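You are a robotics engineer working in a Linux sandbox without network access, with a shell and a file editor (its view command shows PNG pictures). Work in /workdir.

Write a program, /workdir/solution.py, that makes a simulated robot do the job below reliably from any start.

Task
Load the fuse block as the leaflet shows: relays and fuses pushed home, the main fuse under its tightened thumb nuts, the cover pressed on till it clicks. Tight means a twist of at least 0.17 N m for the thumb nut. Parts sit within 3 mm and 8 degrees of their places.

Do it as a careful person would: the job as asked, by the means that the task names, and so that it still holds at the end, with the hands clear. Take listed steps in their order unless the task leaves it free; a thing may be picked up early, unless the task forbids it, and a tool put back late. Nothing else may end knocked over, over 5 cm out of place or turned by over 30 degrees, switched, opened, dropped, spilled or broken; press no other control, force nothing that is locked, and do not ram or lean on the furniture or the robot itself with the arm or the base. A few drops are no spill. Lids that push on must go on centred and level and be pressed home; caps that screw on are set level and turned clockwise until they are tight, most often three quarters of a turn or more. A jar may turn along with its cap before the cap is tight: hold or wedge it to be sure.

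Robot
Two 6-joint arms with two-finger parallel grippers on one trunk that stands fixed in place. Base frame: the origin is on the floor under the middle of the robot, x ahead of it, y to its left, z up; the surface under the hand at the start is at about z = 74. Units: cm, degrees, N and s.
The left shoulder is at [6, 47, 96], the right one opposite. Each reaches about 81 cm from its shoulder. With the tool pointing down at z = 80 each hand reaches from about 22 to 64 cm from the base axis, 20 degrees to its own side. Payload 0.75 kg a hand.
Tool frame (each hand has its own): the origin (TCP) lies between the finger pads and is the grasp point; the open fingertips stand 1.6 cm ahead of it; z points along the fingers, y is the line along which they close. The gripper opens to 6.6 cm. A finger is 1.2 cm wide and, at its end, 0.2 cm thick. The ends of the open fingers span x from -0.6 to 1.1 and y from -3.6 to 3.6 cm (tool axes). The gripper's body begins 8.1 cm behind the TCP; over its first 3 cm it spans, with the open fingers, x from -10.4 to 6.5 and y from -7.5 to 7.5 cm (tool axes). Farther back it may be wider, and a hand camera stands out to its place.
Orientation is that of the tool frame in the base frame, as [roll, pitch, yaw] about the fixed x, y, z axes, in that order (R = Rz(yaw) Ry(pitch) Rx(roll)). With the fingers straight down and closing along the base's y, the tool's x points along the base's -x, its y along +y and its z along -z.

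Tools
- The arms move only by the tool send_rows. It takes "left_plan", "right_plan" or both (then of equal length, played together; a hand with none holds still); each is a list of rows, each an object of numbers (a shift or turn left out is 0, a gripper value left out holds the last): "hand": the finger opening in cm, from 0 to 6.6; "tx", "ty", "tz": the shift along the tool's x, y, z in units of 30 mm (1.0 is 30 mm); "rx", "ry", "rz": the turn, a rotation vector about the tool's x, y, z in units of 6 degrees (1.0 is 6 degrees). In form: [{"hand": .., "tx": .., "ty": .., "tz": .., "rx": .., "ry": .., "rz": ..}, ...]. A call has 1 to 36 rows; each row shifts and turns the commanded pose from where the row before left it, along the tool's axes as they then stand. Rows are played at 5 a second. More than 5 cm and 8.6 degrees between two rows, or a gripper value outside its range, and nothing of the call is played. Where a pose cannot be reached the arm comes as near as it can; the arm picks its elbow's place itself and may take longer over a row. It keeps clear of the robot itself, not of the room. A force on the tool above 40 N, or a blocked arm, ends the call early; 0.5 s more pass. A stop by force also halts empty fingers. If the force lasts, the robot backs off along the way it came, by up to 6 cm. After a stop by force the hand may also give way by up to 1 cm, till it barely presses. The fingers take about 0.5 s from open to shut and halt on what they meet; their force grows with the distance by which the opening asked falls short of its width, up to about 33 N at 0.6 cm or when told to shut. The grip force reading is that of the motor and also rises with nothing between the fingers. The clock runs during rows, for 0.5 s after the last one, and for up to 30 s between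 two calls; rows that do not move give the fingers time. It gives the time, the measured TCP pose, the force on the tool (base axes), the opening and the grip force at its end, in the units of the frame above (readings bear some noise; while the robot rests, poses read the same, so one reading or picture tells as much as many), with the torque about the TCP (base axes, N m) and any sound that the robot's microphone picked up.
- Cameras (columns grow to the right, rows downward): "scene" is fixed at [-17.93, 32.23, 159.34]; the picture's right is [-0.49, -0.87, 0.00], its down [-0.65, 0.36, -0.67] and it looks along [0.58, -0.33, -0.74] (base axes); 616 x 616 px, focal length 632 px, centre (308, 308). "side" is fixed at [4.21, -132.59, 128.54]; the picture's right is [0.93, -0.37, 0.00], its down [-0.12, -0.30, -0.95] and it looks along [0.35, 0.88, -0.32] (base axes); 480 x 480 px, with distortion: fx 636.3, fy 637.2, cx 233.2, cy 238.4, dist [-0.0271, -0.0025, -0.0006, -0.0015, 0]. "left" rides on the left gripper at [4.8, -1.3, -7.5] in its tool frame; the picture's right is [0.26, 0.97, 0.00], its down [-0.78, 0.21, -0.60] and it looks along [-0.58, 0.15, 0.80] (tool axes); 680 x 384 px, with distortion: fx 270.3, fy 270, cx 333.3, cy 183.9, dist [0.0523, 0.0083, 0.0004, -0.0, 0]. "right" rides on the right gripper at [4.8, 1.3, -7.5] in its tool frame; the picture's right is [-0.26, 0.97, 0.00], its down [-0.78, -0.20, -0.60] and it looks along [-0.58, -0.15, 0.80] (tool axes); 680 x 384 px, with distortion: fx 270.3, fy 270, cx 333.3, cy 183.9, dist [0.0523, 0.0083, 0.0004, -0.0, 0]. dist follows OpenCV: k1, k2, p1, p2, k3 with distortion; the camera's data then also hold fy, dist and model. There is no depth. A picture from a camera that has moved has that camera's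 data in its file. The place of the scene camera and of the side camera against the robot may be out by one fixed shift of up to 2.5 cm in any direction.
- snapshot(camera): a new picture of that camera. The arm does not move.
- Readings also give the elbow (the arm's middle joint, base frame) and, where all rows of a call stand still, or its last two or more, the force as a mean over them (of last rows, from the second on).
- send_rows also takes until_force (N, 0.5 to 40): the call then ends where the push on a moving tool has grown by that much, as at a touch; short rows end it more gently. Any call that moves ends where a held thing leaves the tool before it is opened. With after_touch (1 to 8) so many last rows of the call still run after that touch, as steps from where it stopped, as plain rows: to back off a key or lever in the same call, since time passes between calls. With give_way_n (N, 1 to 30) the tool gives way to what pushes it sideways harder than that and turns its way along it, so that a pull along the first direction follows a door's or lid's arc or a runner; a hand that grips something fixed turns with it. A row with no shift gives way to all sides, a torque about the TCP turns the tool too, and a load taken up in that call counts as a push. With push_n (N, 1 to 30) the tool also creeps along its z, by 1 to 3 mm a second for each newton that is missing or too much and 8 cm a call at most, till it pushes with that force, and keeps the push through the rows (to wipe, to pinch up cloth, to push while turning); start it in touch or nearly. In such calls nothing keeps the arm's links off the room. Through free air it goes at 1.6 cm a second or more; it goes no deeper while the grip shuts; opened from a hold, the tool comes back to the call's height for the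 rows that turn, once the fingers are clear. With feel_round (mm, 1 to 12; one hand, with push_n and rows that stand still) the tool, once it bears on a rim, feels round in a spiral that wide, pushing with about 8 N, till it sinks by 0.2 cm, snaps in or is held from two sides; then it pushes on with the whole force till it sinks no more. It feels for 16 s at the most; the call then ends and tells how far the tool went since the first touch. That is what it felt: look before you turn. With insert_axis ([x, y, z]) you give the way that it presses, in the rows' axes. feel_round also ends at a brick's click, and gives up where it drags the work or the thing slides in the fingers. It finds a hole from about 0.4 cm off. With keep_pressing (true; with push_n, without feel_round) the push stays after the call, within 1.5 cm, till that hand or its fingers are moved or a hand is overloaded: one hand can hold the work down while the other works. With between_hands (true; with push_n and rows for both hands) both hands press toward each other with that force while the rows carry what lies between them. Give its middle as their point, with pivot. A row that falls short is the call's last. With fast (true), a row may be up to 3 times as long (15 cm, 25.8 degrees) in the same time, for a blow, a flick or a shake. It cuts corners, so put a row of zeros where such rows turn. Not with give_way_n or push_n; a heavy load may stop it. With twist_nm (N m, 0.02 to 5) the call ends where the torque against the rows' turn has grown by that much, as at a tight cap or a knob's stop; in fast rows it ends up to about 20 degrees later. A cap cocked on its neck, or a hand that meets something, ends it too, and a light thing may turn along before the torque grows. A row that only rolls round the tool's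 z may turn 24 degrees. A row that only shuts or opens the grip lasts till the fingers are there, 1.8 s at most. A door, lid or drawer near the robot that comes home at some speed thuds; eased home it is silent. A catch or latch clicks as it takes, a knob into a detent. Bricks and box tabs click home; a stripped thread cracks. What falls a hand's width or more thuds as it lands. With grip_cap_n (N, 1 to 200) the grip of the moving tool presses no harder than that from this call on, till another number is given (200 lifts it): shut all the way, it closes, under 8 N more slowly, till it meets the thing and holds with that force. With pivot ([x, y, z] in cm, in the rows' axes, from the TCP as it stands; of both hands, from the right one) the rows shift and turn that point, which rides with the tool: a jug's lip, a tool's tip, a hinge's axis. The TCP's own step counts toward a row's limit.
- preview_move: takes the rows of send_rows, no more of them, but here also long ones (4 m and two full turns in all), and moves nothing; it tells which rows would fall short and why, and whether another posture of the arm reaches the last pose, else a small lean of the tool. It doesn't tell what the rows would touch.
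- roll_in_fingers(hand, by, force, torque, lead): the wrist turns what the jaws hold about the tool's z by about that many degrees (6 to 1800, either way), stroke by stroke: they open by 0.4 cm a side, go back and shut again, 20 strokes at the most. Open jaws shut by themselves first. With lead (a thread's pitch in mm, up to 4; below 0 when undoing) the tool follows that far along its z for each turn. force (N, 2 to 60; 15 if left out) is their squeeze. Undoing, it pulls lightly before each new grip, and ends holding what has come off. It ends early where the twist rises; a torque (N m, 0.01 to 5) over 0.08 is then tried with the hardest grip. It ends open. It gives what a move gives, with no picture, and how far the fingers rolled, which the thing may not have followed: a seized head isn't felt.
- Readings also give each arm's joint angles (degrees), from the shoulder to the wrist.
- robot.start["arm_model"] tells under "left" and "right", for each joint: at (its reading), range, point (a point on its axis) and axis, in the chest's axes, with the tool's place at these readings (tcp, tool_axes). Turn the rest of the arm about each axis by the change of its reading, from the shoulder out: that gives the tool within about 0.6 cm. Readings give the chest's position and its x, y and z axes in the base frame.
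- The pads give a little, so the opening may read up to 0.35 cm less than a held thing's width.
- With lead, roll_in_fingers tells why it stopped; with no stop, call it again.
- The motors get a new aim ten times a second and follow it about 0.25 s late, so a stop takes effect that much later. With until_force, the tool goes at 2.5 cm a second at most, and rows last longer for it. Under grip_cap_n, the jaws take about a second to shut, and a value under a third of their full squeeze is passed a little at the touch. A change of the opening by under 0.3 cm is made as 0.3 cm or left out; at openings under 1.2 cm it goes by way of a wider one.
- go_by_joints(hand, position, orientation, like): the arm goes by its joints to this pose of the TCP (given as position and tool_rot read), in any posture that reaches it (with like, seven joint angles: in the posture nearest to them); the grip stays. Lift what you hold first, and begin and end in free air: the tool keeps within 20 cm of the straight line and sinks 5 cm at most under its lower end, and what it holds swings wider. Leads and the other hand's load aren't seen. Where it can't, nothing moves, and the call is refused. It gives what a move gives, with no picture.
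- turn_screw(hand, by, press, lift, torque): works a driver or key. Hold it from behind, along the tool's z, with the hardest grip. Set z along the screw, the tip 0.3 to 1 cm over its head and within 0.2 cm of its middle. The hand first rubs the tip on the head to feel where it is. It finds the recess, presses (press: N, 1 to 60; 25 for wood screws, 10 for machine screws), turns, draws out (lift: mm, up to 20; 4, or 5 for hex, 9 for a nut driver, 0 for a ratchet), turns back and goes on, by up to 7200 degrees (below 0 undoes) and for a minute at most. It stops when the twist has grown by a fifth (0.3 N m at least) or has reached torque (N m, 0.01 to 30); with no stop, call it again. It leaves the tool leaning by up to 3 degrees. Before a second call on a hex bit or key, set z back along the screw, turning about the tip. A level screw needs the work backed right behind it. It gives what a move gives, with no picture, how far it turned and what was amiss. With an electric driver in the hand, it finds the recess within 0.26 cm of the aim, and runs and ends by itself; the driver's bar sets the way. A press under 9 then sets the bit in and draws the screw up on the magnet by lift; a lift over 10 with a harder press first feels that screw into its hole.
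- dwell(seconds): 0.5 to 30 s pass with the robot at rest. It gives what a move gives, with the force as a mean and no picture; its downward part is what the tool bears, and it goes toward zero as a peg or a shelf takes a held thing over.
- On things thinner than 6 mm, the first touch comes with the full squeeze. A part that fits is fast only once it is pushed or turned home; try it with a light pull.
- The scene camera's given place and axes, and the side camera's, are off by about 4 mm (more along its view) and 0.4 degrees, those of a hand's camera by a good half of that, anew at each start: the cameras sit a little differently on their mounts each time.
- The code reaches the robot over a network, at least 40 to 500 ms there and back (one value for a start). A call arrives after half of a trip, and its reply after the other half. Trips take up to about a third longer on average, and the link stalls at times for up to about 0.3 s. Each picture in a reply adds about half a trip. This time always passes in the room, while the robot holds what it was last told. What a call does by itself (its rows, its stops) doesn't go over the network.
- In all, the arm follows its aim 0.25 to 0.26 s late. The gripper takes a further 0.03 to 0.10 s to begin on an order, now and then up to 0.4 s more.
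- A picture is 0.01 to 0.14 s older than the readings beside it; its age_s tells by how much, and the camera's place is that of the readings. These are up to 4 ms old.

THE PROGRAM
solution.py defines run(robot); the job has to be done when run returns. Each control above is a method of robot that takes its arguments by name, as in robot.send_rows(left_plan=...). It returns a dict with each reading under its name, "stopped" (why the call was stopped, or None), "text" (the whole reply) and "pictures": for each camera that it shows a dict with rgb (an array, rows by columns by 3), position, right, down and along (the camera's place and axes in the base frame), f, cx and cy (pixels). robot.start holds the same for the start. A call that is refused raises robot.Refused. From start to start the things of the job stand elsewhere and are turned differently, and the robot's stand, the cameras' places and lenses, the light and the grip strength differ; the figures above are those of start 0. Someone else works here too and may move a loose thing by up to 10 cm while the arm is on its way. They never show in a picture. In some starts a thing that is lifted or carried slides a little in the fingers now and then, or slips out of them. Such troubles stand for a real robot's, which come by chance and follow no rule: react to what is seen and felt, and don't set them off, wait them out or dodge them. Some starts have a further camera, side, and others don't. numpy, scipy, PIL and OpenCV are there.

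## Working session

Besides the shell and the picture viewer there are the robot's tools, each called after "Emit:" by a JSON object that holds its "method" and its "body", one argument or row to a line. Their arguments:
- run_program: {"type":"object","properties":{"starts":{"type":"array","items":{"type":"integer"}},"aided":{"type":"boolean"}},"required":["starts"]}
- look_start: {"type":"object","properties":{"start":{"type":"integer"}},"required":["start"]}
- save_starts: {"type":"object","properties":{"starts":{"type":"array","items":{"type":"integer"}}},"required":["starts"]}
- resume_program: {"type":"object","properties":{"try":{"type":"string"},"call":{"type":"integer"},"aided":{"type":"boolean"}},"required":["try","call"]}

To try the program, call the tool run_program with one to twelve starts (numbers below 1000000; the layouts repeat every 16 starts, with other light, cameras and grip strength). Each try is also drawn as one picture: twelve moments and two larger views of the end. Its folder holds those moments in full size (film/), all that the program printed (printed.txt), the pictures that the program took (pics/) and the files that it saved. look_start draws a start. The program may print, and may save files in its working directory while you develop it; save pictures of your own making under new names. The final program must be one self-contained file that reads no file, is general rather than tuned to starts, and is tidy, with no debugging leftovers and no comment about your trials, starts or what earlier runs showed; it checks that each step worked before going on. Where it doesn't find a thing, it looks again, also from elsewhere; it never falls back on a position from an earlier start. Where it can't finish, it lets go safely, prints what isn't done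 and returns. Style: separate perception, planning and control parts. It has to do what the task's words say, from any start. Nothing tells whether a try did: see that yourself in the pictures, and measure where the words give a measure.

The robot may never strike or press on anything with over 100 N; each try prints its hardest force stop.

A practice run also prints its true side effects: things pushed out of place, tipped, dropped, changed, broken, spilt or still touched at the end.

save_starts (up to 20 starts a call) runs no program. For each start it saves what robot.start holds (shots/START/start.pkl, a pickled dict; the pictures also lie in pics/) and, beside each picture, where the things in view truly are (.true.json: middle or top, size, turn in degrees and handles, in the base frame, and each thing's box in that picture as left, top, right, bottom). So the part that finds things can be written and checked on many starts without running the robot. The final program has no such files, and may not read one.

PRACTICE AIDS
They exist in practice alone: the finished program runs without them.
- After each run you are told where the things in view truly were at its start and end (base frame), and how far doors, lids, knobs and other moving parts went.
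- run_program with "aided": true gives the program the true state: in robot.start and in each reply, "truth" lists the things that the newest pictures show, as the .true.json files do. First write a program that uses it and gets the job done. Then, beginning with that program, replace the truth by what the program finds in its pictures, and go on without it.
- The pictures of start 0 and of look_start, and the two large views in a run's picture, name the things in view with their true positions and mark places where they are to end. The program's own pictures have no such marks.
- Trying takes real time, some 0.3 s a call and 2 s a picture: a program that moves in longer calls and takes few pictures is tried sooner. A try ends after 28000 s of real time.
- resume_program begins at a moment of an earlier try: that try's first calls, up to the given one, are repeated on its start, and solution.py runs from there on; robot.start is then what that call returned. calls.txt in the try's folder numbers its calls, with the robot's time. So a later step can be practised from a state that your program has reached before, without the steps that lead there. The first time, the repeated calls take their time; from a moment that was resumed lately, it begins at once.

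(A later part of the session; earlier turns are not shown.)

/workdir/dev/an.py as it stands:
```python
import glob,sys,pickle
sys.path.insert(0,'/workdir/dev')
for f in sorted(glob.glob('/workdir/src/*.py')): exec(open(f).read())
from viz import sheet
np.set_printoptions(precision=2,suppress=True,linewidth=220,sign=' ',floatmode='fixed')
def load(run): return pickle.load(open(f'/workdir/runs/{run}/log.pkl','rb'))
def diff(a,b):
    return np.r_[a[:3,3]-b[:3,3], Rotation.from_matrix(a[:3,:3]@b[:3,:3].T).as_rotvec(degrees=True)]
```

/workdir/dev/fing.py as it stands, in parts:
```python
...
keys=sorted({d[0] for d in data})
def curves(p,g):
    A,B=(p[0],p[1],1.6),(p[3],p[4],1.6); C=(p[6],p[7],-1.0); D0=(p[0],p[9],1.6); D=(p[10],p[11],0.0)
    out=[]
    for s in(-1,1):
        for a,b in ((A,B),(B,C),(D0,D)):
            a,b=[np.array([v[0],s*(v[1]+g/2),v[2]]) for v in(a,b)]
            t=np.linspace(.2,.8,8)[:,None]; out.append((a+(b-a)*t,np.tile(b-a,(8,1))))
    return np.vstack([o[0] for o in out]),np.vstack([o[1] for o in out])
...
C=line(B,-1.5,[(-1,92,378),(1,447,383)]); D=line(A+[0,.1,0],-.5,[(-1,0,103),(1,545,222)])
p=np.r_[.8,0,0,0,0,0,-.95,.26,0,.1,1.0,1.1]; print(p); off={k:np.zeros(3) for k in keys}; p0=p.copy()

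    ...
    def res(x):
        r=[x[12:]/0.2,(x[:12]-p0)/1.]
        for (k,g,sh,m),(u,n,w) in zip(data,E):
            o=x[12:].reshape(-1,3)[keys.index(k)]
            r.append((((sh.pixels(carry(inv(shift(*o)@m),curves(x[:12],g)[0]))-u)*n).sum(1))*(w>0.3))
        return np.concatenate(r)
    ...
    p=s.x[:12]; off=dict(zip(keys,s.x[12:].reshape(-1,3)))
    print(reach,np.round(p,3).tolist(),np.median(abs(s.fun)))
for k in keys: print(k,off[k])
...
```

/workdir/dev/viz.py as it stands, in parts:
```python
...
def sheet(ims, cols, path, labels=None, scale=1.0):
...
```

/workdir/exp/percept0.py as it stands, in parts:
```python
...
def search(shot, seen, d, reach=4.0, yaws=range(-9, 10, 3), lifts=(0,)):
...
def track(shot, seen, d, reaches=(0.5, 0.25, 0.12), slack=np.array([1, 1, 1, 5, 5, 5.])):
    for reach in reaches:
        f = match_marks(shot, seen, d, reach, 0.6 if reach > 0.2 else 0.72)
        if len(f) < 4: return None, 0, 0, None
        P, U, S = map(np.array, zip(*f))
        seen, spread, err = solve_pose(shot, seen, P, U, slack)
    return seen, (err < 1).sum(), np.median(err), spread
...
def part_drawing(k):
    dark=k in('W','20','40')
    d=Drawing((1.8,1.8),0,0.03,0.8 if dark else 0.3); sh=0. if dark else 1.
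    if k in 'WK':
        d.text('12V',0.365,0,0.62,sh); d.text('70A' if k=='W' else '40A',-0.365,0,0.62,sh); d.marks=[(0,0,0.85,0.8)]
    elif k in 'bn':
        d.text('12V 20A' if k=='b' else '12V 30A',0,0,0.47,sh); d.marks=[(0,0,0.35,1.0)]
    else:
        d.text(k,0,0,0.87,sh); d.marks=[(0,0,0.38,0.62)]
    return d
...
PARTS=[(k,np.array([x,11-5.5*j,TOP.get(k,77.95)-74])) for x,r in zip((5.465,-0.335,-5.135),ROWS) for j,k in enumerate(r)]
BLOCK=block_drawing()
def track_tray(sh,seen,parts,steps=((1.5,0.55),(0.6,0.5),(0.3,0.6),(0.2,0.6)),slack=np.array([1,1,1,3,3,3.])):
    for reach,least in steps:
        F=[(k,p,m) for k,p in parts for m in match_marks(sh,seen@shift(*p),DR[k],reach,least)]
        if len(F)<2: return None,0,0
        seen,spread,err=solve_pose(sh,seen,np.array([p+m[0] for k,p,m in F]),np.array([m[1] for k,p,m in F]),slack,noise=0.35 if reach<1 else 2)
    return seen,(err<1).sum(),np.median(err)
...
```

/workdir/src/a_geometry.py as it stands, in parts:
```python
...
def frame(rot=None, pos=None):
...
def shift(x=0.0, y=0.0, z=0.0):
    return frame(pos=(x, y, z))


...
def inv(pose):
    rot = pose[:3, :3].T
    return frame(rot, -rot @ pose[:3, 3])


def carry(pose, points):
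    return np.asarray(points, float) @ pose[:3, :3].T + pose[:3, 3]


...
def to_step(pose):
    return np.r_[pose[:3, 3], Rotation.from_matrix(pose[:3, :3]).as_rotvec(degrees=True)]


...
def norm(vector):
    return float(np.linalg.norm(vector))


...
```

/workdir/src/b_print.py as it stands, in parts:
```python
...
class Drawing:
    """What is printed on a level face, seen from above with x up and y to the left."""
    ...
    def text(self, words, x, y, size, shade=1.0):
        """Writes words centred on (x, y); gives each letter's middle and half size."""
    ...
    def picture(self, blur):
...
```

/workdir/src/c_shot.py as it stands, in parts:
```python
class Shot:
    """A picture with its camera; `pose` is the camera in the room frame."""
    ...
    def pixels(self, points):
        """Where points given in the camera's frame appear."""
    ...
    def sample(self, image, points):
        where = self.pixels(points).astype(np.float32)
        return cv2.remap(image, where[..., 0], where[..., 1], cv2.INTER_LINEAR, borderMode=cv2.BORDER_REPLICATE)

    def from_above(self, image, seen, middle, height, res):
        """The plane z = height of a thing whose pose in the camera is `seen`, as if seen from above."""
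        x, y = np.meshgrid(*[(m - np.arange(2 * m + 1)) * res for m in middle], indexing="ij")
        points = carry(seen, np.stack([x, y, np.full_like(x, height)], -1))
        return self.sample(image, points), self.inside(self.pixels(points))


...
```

```bash
cd /workdir; python3 - <<'E'
s=open('dev/fing.py').read()
s=s.replace("def curves(p,g):","def curves(p,g,k):").replace("for s in(-1,1):\n        for a,b in ((A,B)","for s in(-1,1):\n        near=(s<0)==('left' in k); D=(p[10],p[11],0.) if near else (p[2],p[5],0.)\n        for a,b in ((A,B)")
s=s.replace("curves(p,g)","curves(p,g,k)").replace("curves(x[:12],g)","curves(x[:12],g,k)").replace("p=np.r_[.8,0,0,0,0,0,","p=np.r_[.8,0,1.1,0,0,.9,")
s=s.replace("*(w>0.3))","*(w>0.3)*((np.arange(48)%24<16)|(g>6)))").replace("np.median(abs(s.fun))","np.percentile(abs(s.fun[s.fun!=0]),[50,80,95])")
open('dev/fing.py','w').write(s)
E
python3 dev/fing.py | tail -9
```

```text
3 [0.76, -0.048, 1.1, -0.049, -0.013, 0.9, -0.998, 0.253, 0.0, 0.232, 1.365, -0.038] [ 0.37  1.26  2.15]
3 [0.84, -0.017, 1.36, -0.073, -0.008, -0.66, -1.001, 0.248, -0.0, 0.125, 1.244, 0.123] [ 0.40  1.29  2.17]
0left [-0.04  0.24 -0.20]
0right [ 0.05  0.03  0.13]
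4left [ 0.11 -0.32 -0.18]
4right [ 0.37 -0.14  0.27]
6left [-0.09 -0.09  0.05]
6right [-0.20  0.15  0.27]
[  4.78  -1.16  -7.47 -31.15 -23.99  72.50]
```

```bash
cd /workdir; python3 - <<'E'
import numpy as np
a,b=np.array([2.81,-7.228,1.6]),np.array([-1.978,12.609,-.5])
for cy in (1.3-3.3,-1.3-3.3):
    c=np.array([4.8,cy,-7.5]); n=np.cross(a-c,b-c)
    f=lambda x,z:((n@c)-n[0]*x-n[2]*z)/n[1]
    print(f(.8,1.6),f(1.1,0),f(1.1,.8),f(1.1,1.), f(1.1,1.4))
E
cat > /tmp/a1.py <<'E'
exec(open('/workdir/dev/an.py').read())
L=[l for l in load('009_start4') if l['tag']=='finger']
ims=[(255*(l['pic']['rgb'][70:190,a:a+120]/255)**.6).astype(np.uint8) for l in (L[6],) for a in (170,370)]
sheet(ims,2,'/tmp/a.png',None,5)
E
python3 /tmp/a1.py
```

```text
-0.09140091476822941 1.0049450468902486 -0.0758099552249438 -0.34599870575374186 -0.886376206811338
0.13843460286745093 0.7833424433191382 -0.08884540249382866 -0.3068923639470703 -0.7429862868535536
```

View /tmp/a.png

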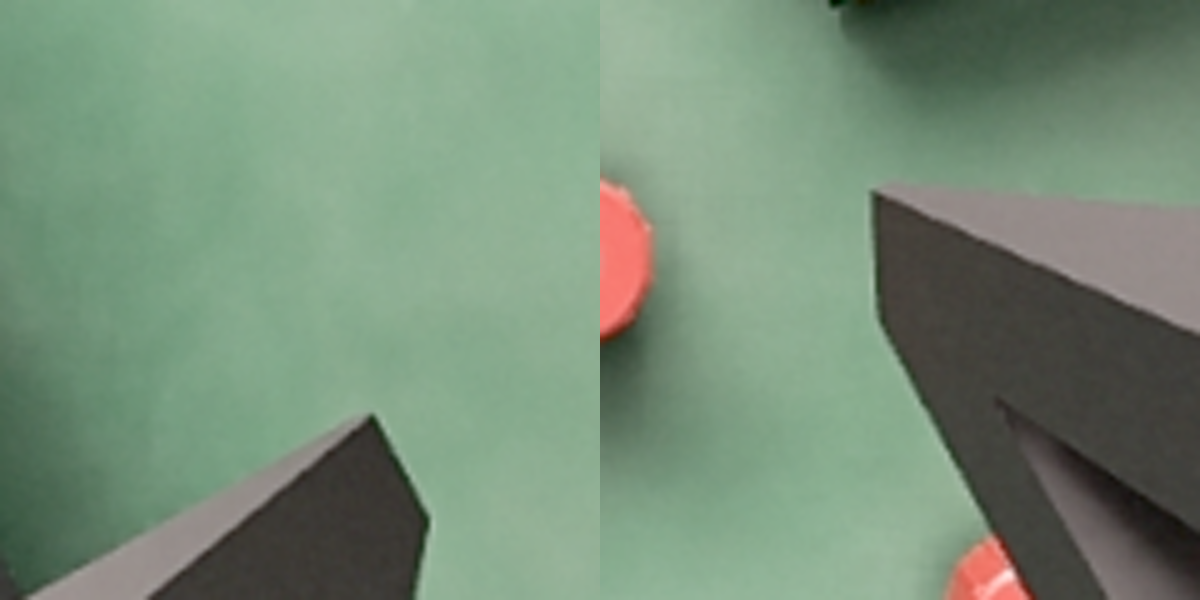

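```bash
cd /workdir; cat > dev/fing2.py <<'E'
exec(open('/workdir/dev/fing.py').read().split('def curves')[0])
from scipy.optimize import minimize
data=[d for d in data if d[1]>4]
def tensor(sh):
    im=cv2.GaussianBlur(np.sqrt(sh.rgb.astype(np.float32)),(0,0),1.0)
    gx,gy=[cv2.Sobel(im,cv2.CV_32F,*d)/8 for d in((1,0),(0,1))]
    return np.dstack([(gx*gx).sum(2),(gx*gy).sum(2),(gy*gy).sum(2)])
for d in data: d[2].T=tensor(d[2])
def score(sh,P,D):
    u=sh.pixels(P); t=sh.pixels(P+0.01*D)-u; t/=np.linalg.norm(t,axis=-1,keepdims=True)+1e-9
    u=u.astype(np.float32); S=cv2.remap(sh.T,u[...,0],u[...,1],cv2.INTER_LINEAR)
    across=S[...,0]*t[...,1]**2-2*S[...,1]*t[...,0]*t[...,1]+S[...,2]*t[...,0]**2
    return np.log1p(np.sqrt(np.maximum(2*across-S[...,0]-S[...,2],0))/0.15).mean(-1)
def curves(p,g):
    A,B=(p[0],0,1.6),(p[1],0,1.6); out=[]
    for s in(-1,1):
        for a,b,n in ((A,B,10),(B,(p[2],p[3],-1),14),(A,(p[4],p[3],-1),14),((p[0],p[5],1.6),(p[6],p[7],-1),14)):
            a,b=[np.array([v[0],s*(v[1]+g/2+p[8]),v[2]]) for v in(a,b)]
            t=np.linspace(.1,.9,n)[:,None]; out.append((a+(b-a)*t,np.tile(b-a,(n,1))))
    return np.vstack([o[0] for o in out]),np.vstack([o[1] for o in out])
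def sc(d,p,offs):
    k,g,sh,m=d; P,D=curves(p,g); s=inv(m)
    return score(sh,carry(s,P[None]-offs[:,None]),(D@s[:3,:3].T)[None])
grid=np.stack(np.meshgrid(*[np.arange(-6,7)]*3),-1).reshape(-1,3)
off={'0left':[.01,.24,-.2],'0right':[-.04,-.04,.09],'4left':[.19,-.32,-.15],'4right':[.43,-.14,.28],'6left':[-.03,-.09,.06],'6right':[-.04,.1,0]}
p=np.array([.8,0,-.97,.26,1.0,.1,1.3,1.4,0])
tot=lambda p:sum(sc(d,p,np.array([off[d[0]]]))[0] for d in data)/len(data)
for it in range(3):
    for j,r in ((4,1),(7,1),(6,1),(5,.15),(7,.3),(4,.2),(0,.1),(1,.1),(2,.1),(3,.1),(8,.05)):
        c=[p+np.eye(9)[j]*v for v in np.linspace(-r,r,41)]; p=max(c,key=tot)
    r=minimize(lambda x:-tot(x),p,method='Nelder-Mead',options=dict(initial_simplex=np.vstack([p,p+.05*np.eye(9)]),maxfev=500)); p=r.x
    for k in off:
        o=np.array(off[k])+grid*0.02; off[k]=o[sum(sc(d,p,o) for d in data if d[0]==k).argmax()]
    print(p.round(3).tolist(),r.fun)
for d in data:
    if d[1]<6: continue
    o=np.zeros(3)
    for st in(.1,.03,.01): c=o+grid*st; s=sc(d,p,c); o=c[s.argmax()]
    print(d[0],o,off[d[0]],s.max().round(2))
E
python3 dev/fing2.py
```

```text
[0.951, -0.008, -0.918, 0.244, 1.565, 0.183, 1.552, 1.23, -0.016] -1.9459357652370675
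[0.934, -0.023, -0.92, 0.238, 1.57, 0.085, 1.597, 0.145, -0.007] -2.113154112796133
[0.896, -0.03, -0.934, 0.236, 1.612, 0.09, 1.609, 0.176, -0.001] -2.2350644917106672
0left [ 0.06  0.13 -0.28] [ 0.03  0.22 -0.22] 2.75
0left [ 0.04  0.16 -0.26] [ 0.03  0.22 -0.22] 2.73
0right [ 0.00 -0.06  0.10] [ 0.00 -0.02  0.03] 2.64
0right [ 0.01 -0.06  0.07] [ 0.00 -0.02  0.03] 2.64
4left [ 0.06 -0.31 -0.30] [ 0.09 -0.32 -0.33] 2.63
4left [ 0.11 -0.29 -0.28] [ 0.09 -0.32 -0.33] 2.59
4right [ 0.44 -0.14  0.27] [ 0.45 -0.14  0.26] 2.81
4right [ 0.44 -0.14  0.30] [ 0.45 -0.14  0.26] 2.84
6left [-0.01 -0.11  0.02] [-0.03 -0.09  0.04] 2.62
6left [-0.19  0.09  0.63] [-0.03 -0.09  0.04] 2.54
6right [-0.21 -0.05  0.29] [-0.24 -0.02  0.22] 2.54
6right [-0.19 -0.06  0.26] [-0.24 -0.02  0.22] 2.56
0left [ 0.03  0.24 -0.19] [ 0.03  0.22 -0.22] 1.97
0left [-0.06  0.26 -0.37] [ 0.03  0.22 -0.22] 1.94
0right [ 0.00  0.03 -0.03] [ 0.00 -0.02  0.03] 2.53
0right [ 0.03  0.07 -0.01] [ 0.00 -0.02  0.03] 2.53
6left [-0.36  0.19  0.55] [-0.03 -0.09  0.04] 2.52
6left [-0.15 -0.08 -0.07] [-0.03 -0.09  0.04] 2.61
6right [-0.24  0.15  0.16] [-0.24 -0.02  0.22] 2.5
6right [-0.25  0.13  0.16] [-0.24 -0.02  0.22] 2.46
```

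```bash
cd /workdir; cat > dev/fing2.py <<'E'
exec(open('/workdir/dev/fing.py').read().split('def curves')[0])
from scipy.optimize import minimize
data=[d for d in data if d[1]>4]
for d in data:
    c=d[2].rgb.astype(np.float32); g=np.clip(c[...,1]-np.maximum(c[...,0],c[...,2])*.5-np.minimum(c[...,0],c[...,2])*.5,0,40)
    d[2].T={b:cv2.GaussianBlur(-g,(0,0),b) for b in(1,3)}
def score(sh,P,D,b):
    u=sh.pixels(P); t=sh.pixels(P+0.01*D)-u; n=t[...,::-1]*[1,-1]/(np.linalg.norm(t,axis=-1,keepdims=True)+1e-9)
    f=lambda w:cv2.remap(sh.T[b],w[...,0].astype(np.float32),w[...,1].astype(np.float32),cv2.INTER_LINEAR)
    return (f(u+b*n)-f(u-b*n)).mean(-1)
def curves(p,g):
    A,B=(p[0],0,1.6),(p[1],0,1.6); out=[]
    for s in(-1,1):
        for a,b,n in (((p[6],p[7],-1),(p[0],p[5],1.6),14),(A,B,10),(B,(p[2],p[3],-1),14)):
            a,b=[np.array([v[0],s*(v[1]+g/2+p[8]),v[2]]) for v in(a,b)]
            t=np.linspace(.1,.9,n)[:,None]; out.append((a+(b-a)*t,np.tile(s*(b-a),(n,1))))
    return np.vstack([o[0] for o in out]),np.vstack([o[1] for o in out])
def sc(d,p,offs,b=1):
    k,g,sh,m=d; P,D=curves(p,g); s=inv(m)
    return score(sh,carry(s,P[None]-offs[:,None]),(D@s[:3,:3].T)[None],b)
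grid=np.stack(np.meshgrid(*[np.arange(-6,7)]*3),-1).reshape(-1,3)
off={'0left':[.01,.24,-.2],'0right':[-.04,-.04,.09],'4left':[.19,-.32,-.15],'4right':[.43,-.14,.28],'6left':[-.03,-.09,.06],'6right':[-.04,.1,0]}
p=np.array([.8,0,-.97,.26,1.0,.1,1.5,1.2,0])
tot=lambda p:sum(sc(d,p,np.array([off[d[0]]]))[0] for d in data)/len(data)
for it in range(4):
    for j,r in ((7,1),(6,.5),(5,.15),(7,.3),(0,.1),(1,.1),(2,.1),(3,.1),(8,.05)):
        c=[p+np.eye(9)[j]*v for v in np.linspace(-r,r,41)]; p=max(c,key=tot)
    r=minimize(lambda x:-tot(x),p,method='Nelder-Mead',options=dict(initial_simplex=np.vstack([p,p+.05*np.eye(9)]),maxfev=500)); p=r.x
    for k in off:
        o=np.array(off[k])+grid*0.02; off[k]=o[sum(sc(d,p,o) for d in data if d[0]==k).argmax()]
    print(p.round(3).tolist(),r.fun)
for d in data:
    if d[1]<6: continue
    o=np.zeros(3)
    for st,b in((.12,3),(.04,1),(.012,1)): c=o+grid*st; s=sc(d,p,c,b); o=c[s.argmax()]
    print(d[0],o,off[d[0]],s.max().round(2))
E
python3 dev/fing2.py
```

```text
[0.942, -0.011, -0.939, 0.255, 1.054, 0.318, 1.478, 1.431, -0.001] -8.977776527404785
[0.928, -0.015, -0.939, 0.25, 1.073, 0.364, 1.48, 1.437, 0.001] -9.270020484924316
[0.93, 0.002, -0.929, 0.26, 1.094, 0.37, 1.474, 1.433, -0.005] -9.330809593200684
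[0.928, 0.002, -0.931, 0.262, 1.109, 0.384, 1.476, 1.433, -0.006] -9.360729217529297
0left [ 0.15  0.16 -0.03] [ 0.09  0.22  0.08] 12.34
0left [ 0.12  0.19  0.00] [ 0.09  0.22  0.08] 11.96
0right [-0.02 -0.05  0.06] [-0.02 -0.04  0.07] 15.64
0right [-0.01 -0.06  0.04] [-0.02 -0.04  0.07] 15.65
4left [ 0.19 -0.34 -0.22] [ 0.21 -0.34 -0.23] 9.8
4left [ 0.18 -0.24  0.01] [ 0.21 -0.34 -0.23] 10.09
4right [ 0.44 -0.13  0.22] [ 0.43 -0.14  0.26] 15.65
4right [ 0.44 -0.12  0.25] [ 0.43 -0.14  0.26] 16.9
6left [ 0.09 -0.09  0.20] [-0.03 -0.07  0.06] 11.31
6left [ 0.11 -0.15  0.20] [-0.03 -0.07  0.06] 11.54
6right [-0.24 -0.04  0.25] [-0.06  0.12 -0.06] 12.69
6right [-0.21 -0.05  0.21] [-0.06  0.12 -0.06] 14.1
0left [ 0.03  0.24 -0.20] [ 0.09  0.22  0.08] 12.13
0left [ 0.07  0.26 -0.23] [ 0.09  0.22  0.08] 12.6
0right [ 0.12  0.04  0.12] [-0.02 -0.04  0.07] 14.23
0right [ 0.15  0.08  0.12] [-0.02 -0.04  0.07] 14.05
6left [-0.04 -0.06  0.06] [-0.03 -0.07  0.06] 14.14
6left [-0.03 -0.08  0.03] [-0.03 -0.07  0.06] 13.62
6right [-0.13  0.17  0.25] [-0.06  0.12 -0.06] 13.48
6right [-0.14  0.15  0.25] [-0.06  0.12 -0.06] 12.84
```

```bash
cd /workdir; cat > /tmp/a1.py <<'E'
exec(open('/workdir/dev/fing.py').read().split('def curves')[0])
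for k,g,sh,m in data:
    if g>6: print(k,to_step(m),sh.focal,sh.centre)
for s in range(16):
    st=pickle.load(open(f'shots/{s}/start.pkl','rb')); o=[]
    for h in('left','right'):
        tool=frame(Rotation.from_euler('xyz',st[h+'_tool_rot'],degrees=True).as_matrix(),st[h+'_position']); o.append(to_step(inv(tool)@Shot(st['pictures'][h]).pose))
    print(s,*o,st['pictures']['left']['f'],st['pictures']['left']['rgb'].shape)
E
python3 /tmp/a1.py
```

```text
0left [  4.74  -1.13  -7.49 -31.10 -23.97  72.50] [ 270.30  270.00] [ 333.30  183.90]
0left [  4.75  -1.16  -7.51 -31.12 -23.94  72.53] [ 270.30  270.00] [ 333.30  183.90]
0right [  4.79   1.39  -7.49 -25.76 -33.34 100.81] [ 270.30  270.00] [ 333.30  183.90]
0right [  4.78   1.41  -7.48 -25.71 -33.37 100.85] [ 270.30  270.00] [ 333.30  183.90]
4left [  4.68  -1.14  -7.54 -31.04 -23.99  72.44] [ 270.30  270.00] [ 333.30  183.90]
4left [  4.62  -1.17  -7.56 -31.09 -23.88  72.52] [ 270.30  270.00] [ 333.30  183.90]
4right [  4.64   1.36  -7.51 -25.76 -33.38 100.85] [ 270.30  270.00] [ 333.30  183.90]
4right [  4.65   1.36  -7.54 -25.77 -33.43 100.80] [ 270.30  270.00] [ 333.30  183.90]
6left [  4.73  -1.13  -7.49 -31.19 -23.99  72.49] [ 270.30  270.00] [ 333.30  183.90]
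6left [  4.72  -1.08  -7.50 -31.19 -23.95  72.52] [ 270.30  270.00] [ 333.30  183.90]
6right [  4.74   1.40  -7.55 -25.67 -33.41 100.82] [ 270.30  270.00] [ 333.30  183.90]
6right [  4.71   1.42  -7.52 -25.67 -33.39 100.84] [ 270.30  270.00] [ 333.30  183.90]
0left [  4.90  -1.24  -7.44 -31.17 -24.05  72.48] [ 270.30  270.00] [ 333.30  183.90]
0left [  4.86  -1.26  -7.42 -31.14 -24.05  72.48] [ 270.30  270.00] [ 333.30  183.90]
0right [  4.65   1.31  -7.54 -25.65 -33.38 100.87] [ 270.30  270.00] [ 333.30  183.90]
0right [  4.64   1.27  -7.56 -25.68 -33.41 100.85] [ 270.30  270.00] [ 333.30  183.90]
6left [  4.88  -1.20  -7.43 -31.17 -23.92  72.52] [ 270.30  270.00] [ 333.30  183.90]
6left [  4.87  -1.17  -7.41 -31.17 -23.96  72.54] [ 270.30  270.00] [ 333.30  183.90]
6right [  4.64   1.19  -7.56 -25.67 -33.33 100.87] [ 270.30  270.00] [ 333.30  183.90]
6right [  4.66   1.21  -7.57 -25.65 -33.38 100.83] [ 270.30  270.00] [ 333.30  183.90]
0 [  4.90  -1.29  -7.46 -31.10 -24.01  72.46] [  4.63   1.29  -7.51 -25.65 -33.40 100.82] 270.3 (384, 680, 3)
1 [  4.72  -1.10  -7.47 -31.06 -24.11  72.49] [  4.83   1.11  -7.51 -25.70 -33.49 100.82] 270.3 (384, 680, 3)
2 [  4.74  -1.17  -7.48 -31.24 -23.88  72.40] [  4.77   1.16  -7.48 -25.82 -33.29 100.69] 270.3 (384, 680, 3)
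3 [  4.90  -1.35  -7.47 -31.20 -23.93  72.46] [  4.66   1.36  -7.51 -25.66 -33.29 100.86] 270.3 (384, 680, 3)
4 [  4.83  -1.12  -7.45 -31.12 -24.01  72.46] [  4.67   1.17  -7.49 -25.65 -33.46 100.85] 270.3 (384, 680, 3)
5 [  4.84  -1.36  -7.47 -31.14 -23.95  72.50] [  4.77   1.33  -7.52 -25.70 -33.38 100.86] 270.3 (384, 680, 3)
6 [  4.90  -1.19  -7.51 -31.13 -23.97  72.53] [  4.61   1.22  -7.52 -25.63 -33.39 100.90] 270.3 (384, 680, 3)
7 [  4.69  -1.36  -7.49 -31.20 -23.92  72.46] [  4.84   1.37  -7.46 -25.77 -33.36 100.85] 270.3 (384, 680, 3)
8 [  4.66  -1.29  -7.48 -31.24 -23.95  72.43] [  4.88   1.31  -7.47 -25.68 -33.37 100.81] 270.3 (384, 680, 3)
9 [  4.92  -1.26  -7.48 -31.15 -23.97  72.43] [  4.64   1.28  -7.51 -25.60 -33.28 100.86] 270.3 (384, 680, 3)
10 [  4.82  -1.11  -7.48 -31.08 -24.00  72.43] [  4.69   1.10  -7.50 -25.59 -33.36 100.82] 270.3 (384, 680, 3)
11 [  4.87  -1.18  -7.48 -31.13 -23.94  72.46] [  4.67   1.19  -7.48 -25.72 -33.30 100.79] 270.3 (384, 680, 3)
12 [  4.65  -1.29  -7.50 -31.11 -24.03  72.43] [  4.89   1.29  -7.48 -25.58 -33.43 100.85] 270.3 (384, 680, 3)
13 [  4.69  -1.32  -7.41 -31.14 -24.03  72.42] [  4.90   1.27  -7.50 -25.68 -33.39 100.87] 270.3 (384, 680, 3)
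14 [  4.79  -1.09  -7.44 -31.09 -23.89  72.47] [  4.73   1.09  -7.51 -25.72 -33.28 100.79] 270.3 (384, 680, 3)
15 [  4.64  -1.38  -7.44 -31.16 -23.99  72.56] [  4.92   1.36  -7.50 -25.67 -33.33 100.85] 270.3 (384, 680, 3)
```

```bash
cd /workdir; cat > /tmp/a1.py <<'E'
exec(open('/workdir/dev/an.py').read())
exec(open('/workdir/exp/common.py').read()); exec(open('/workdir/exp/percept0.py').read())
out=[]
for s in (0,4,6):
    for i,l in enumerate([l for l in load(f'009_start{s}') if l['tag']=='studs']):
        sh=Shot(l['pic']); _,seen=search(sh,inv(sh.pose)@shift(47.8,-4,78.5),BLOCK,reach=2.5,yaws=(-6,-3,0,3,6),lifts=(-.7,0,.7))
        seen,n,e,sp=track(sh,seen,BLOCK)
        print(s,i,n,round(e,2),None if seen is None else inv(seen)[:3,3])
        if n>=14: out.append((s,i,l['pic'],seen))
pickle.dump(out,open('/tmp/studs.pkl','wb'))
ims=[]
for s,i,pic,seen in out:
    if s==0 or (s==4 and i in(1,2,4)): ims.append(Shot(pic).from_above(pic['rgb'],seen@shift(y=-8),np.array([450,220]),0,0.02)[0])
sheet(ims[:4],4,'/tmp/a.png',None,.9)
E
python3 /tmp/a1.py
```

```text
0 0 39 0.14 [ 0.16 -6.10 18.35]
0 1 18 0.14 [ 1.28 -8.28 15.42]
0 2 0 0 None
0 3 13 0.21 [-6.70 -6.91 13.80]
0 4 16 0.16 [-4.80 -6.96 14.79]
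0 5 53 0.13 [ 3.29 -2.26 15.16]
4 0 43 0.13 [ 1.07 -6.28 18.16]
4 1 22 0.11 [ 2.30 -8.46 15.20]
4 2 5 0.08 [ 1.63 -5.54 14.54]
4 3 14 0.19 [-6.75 -6.78 13.38]
4 4 15 0.24 [-4.65 -6.86 14.52]
4 5 55 0.13 [ 4.08 -2.49 14.88]
6 0 32 0.17 [-0.81 -5.47 16.86]
6 1 10 0.13 [ 0.15 -7.83 14.05]
6 2 0 0 None
6 3 9 0.16 [-6.72 -6.82 13.13]
6 4 11 0.08 [-4.68 -6.69 13.82]
6 5 39 0.16 [ 2.30 -1.60 13.95]
```

View /tmp/a.png

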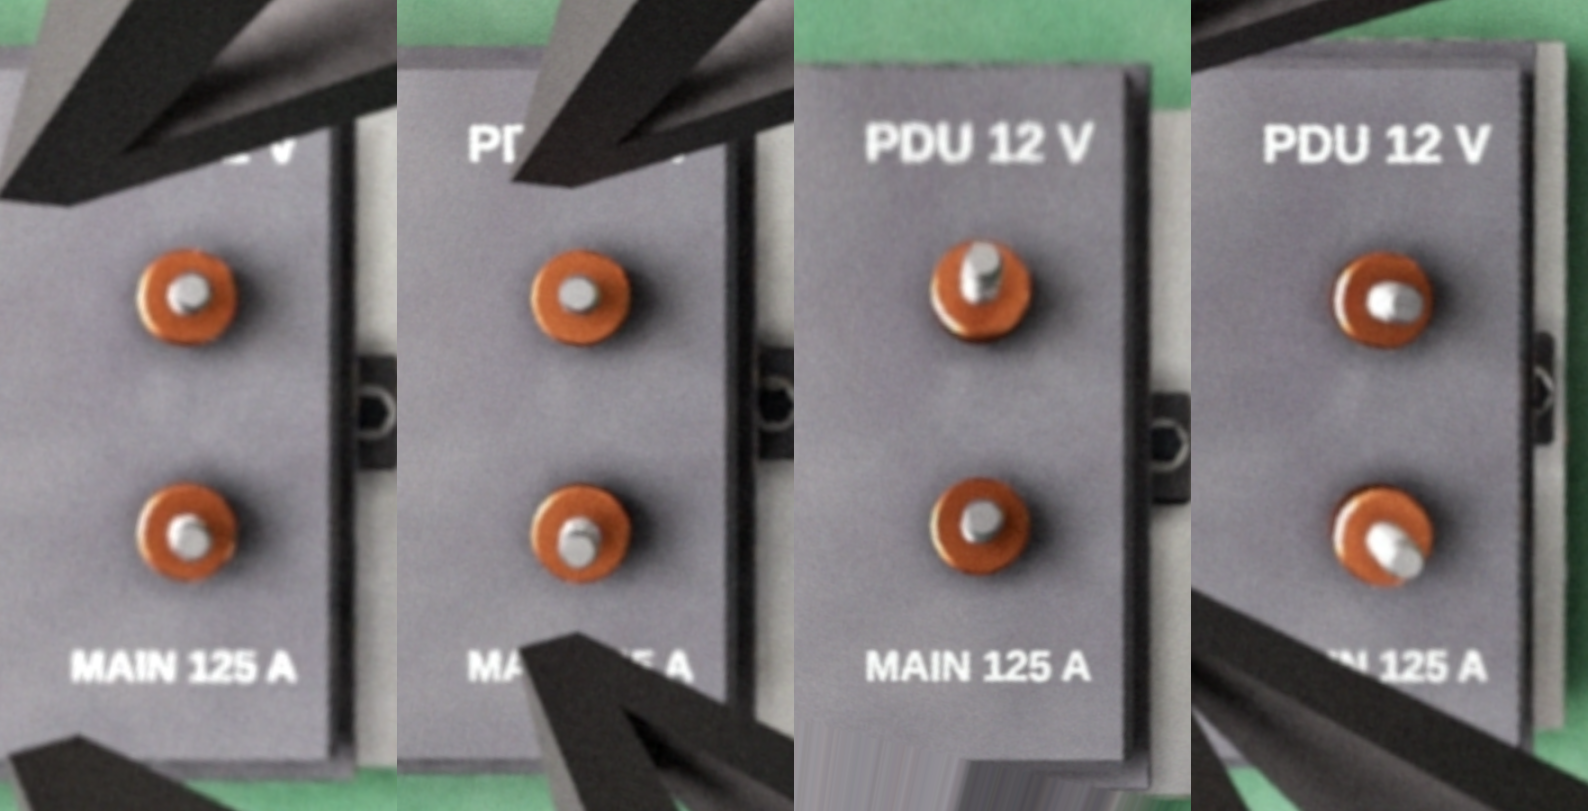

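```bash
cd /workdir; cat > /tmp/a1.py <<'E'
exec(open('/workdir/dev/an.py').read())
exec(open('/workdir/exp/common.py').read()); exec(open('/workdir/exp/percept0.py').read())
from scipy.optimize import minimize
V=[(s,i,Shot(p),seen) for s,i,p,seen in pickle.load(open('/tmp/studs.pkl','rb'))]
def nm(f,p0,st): 
    p0=np.array(p0,float); return minimize(f,p0,method='Nelder-Mead',options=dict(initial_simplex=np.vstack([p0,p0+st*np.eye(len(p0))]),xatol=1e-3,fatol=1e-4))
for words,p0 in(('PDU 12 V',(5.8,-7.7,1.16)),('MAIN 125 A',(-5.8,-7.7,.92))):
    for s,i,sh,seen in V:
        v,ok=sh.from_above(sh.grey,seen@shift(p0[0],p0[1]),np.array([35,140]),0,0.02)
        def f(p):
            d=Drawing((.7,2.8),0,0.02,0.); d.text(words,p[0],p[1],p[2]); return -np.corrcoef(d.picture(0.04).ravel(),v.ravel())[0,1]
        r=nm(f,(0,0,p0[2]),.04)
        if r.fun<-.8: print(words,s,i,(r.x+[p0[0],p0[1],0]).round(3).tolist(),round(r.fun,2))
a=np.radians(np.arange(0,360,10)); ring=np.c_[np.cos(a),np.sin(a),0*a]
def sc(p,x0,img,far):
    t=[]
    for s,i,sh,seen in V:
        im=img(sh); c=np.array([p[0],p[1],p[2]])
        d=sh.sample(im,carry(seen,(c+ring*(p[3]-.05))[None]))-sh.sample(im,carry(seen,(c+ring*(p[3]+.05))[None]))
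        if far:
            w=ring@(c-inv(seen)[:3,3]); d=d[0][w>0]
        t.append(d.mean())
    return -np.mean(t)
for _,_,sh,_ in V: sh.red=sh.rgb[...,0].astype(np.float32)-sh.rgb[...,2]; sh.blue=sh.rgb[...,2].astype(np.float32)
for x0 in (2.55,-2.55):
    r=nm(lambda p:sc(p,x0,lambda sh:sh.red,False),(x0,-7.7,.2,1.05),.05); print('washer',r.x.round(3).tolist(),r.fun)
    r=min((nm(lambda p:sc(p,x0,lambda sh:sh.blue,False),(x0,-7.7,z,.35),.05) for z in(1,1.5,2,2.5)),key=lambda r:r.fun); print('stud',r.x.round(3).tolist(),r.fun)
s,i,sh,seen=[v for v in V if v[:2]==(0,3)][0]
cv2.imwrite('/tmp/a.png',cv2.resize(sh.rgb[:,180:500,::-1],None,fx=2.5,fy=2.5,interpolation=cv2.INTER_CUBIC))
E
python3 /tmp/a1.py
```

```text
PDU 12 V 0 4 [5.844, -7.703, 1.142] -0.93
PDU 12 V 0 5 [5.812, -7.711, 1.138] -0.96
PDU 12 V 4 3 [5.884, -7.662, 1.142] -0.96
PDU 12 V 4 4 [5.864, -7.687, 1.143] -0.97
PDU 12 V 4 5 [5.814, -7.712, 1.14] -0.97
PDU 12 V 6 5 [5.812, -7.714, 1.14] -0.96
MAIN 125 A 0 0 [-5.798, -7.669, 0.922] -0.91
MAIN 125 A 0 4 [-5.788, -7.682, 0.921] -0.97
MAIN 125 A 4 0 [-5.791, -7.668, 0.92] -0.97
MAIN 125 A 4 3 [-5.766, -7.633, 0.912] -0.83
MAIN 125 A 4 4 [-5.781, -7.667, 0.919] -0.97
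MAIN 125 A 4 5 [-5.792, -7.678, 0.919] -0.86
MAIN 125 A 6 0 [-5.791, -7.666, 0.919] -0.94
washer [2.359, -7.703, 0.475, 1.045] -41.765140533447266
stud [2.361, -7.616, 0.606, 0.348] -71.29835510253906
washer [-2.745, -7.684, 0.421, 1.052] -42.37084197998047
stud [-2.747, -7.672, 0.675, 0.412] -72.1985092163086Traceback (most recent call last):
  File "/tmp/a1.py", line 28, in <module>
    s,i,sh,seen=[v for v in V if v[:2]==(0,3)][0]
                ~~~~~~~~~~~~~~~~~~~~~~~~~~~~~~^^^
IndexError: list index out of range
```

```bash
cd /workdir; sed -i "s/0.365,0,0.62/0.348,0,0.64/g; s/'12V 30A',0,0,0.47/'12V 30A',0,0,0.46/" exp/percept0.py; cat > /tmp/a1.py <<'E'
exec(open('/workdir/dev/an.py').read())
exec(open('/workdir/exp/common.py').read()); exec(open('/workdir/exp/percept0.py').read())
P=[l for l in load('008_start0') if 'pic' in l]
ims=[]
for i,Ti in((1,1),(21,21),(25,22),(40,40),(44,41)):
    sh=Shot(P[i]['pic']); seen,n,e=track_tray(sh,inv(sh.pose)@P[Ti]['T'],PARTS); print(i,n,e)
    if seen is None: continue
    v,ok=sh.from_above(sh.rgb,seen,np.array([200,320]),1.8,0.05); v=v*ok[...,None]
    g=v.max(2); m=((g<30)&ok).astype(np.uint8); k,lab,st,c=cv2.connectedComponentsWithStats(m)
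    for j in range(1,k):
        if 50<st[j,4]<2500 and st[j,4]>.8*st[j,2]*st[j,3]: print('  hole',((200-c[j,1])*.05).round(2),((320-c[j,0])*.05).round(2),st[j,3]*.05,st[j,2]*.05,st[j,4]*.0025)
    ims.append(v)
sheet([ims[0],ims[1],ims[3]] if len(ims)>3 else ims,2,'/tmp/a.png',None,1)
E
python3 /tmp/a1.py
```

```text
1 14 0.0889337466191967
21 7 0.11190090198721417
  hole 5.38 5.47 2.4000000000000004 1.85 4.315
25 5 0.13074884102946585
  hole 5.45 9.67 2.5500000000000003 0.1 0.23500000000000001
  hole 5.42 5.46 2.45 1.9000000000000001 4.3775
40 6 0.04385772358584472
  hole 5.43 -5.47 1.0 2.1 2.055
44 4 0.14274813900788505
```

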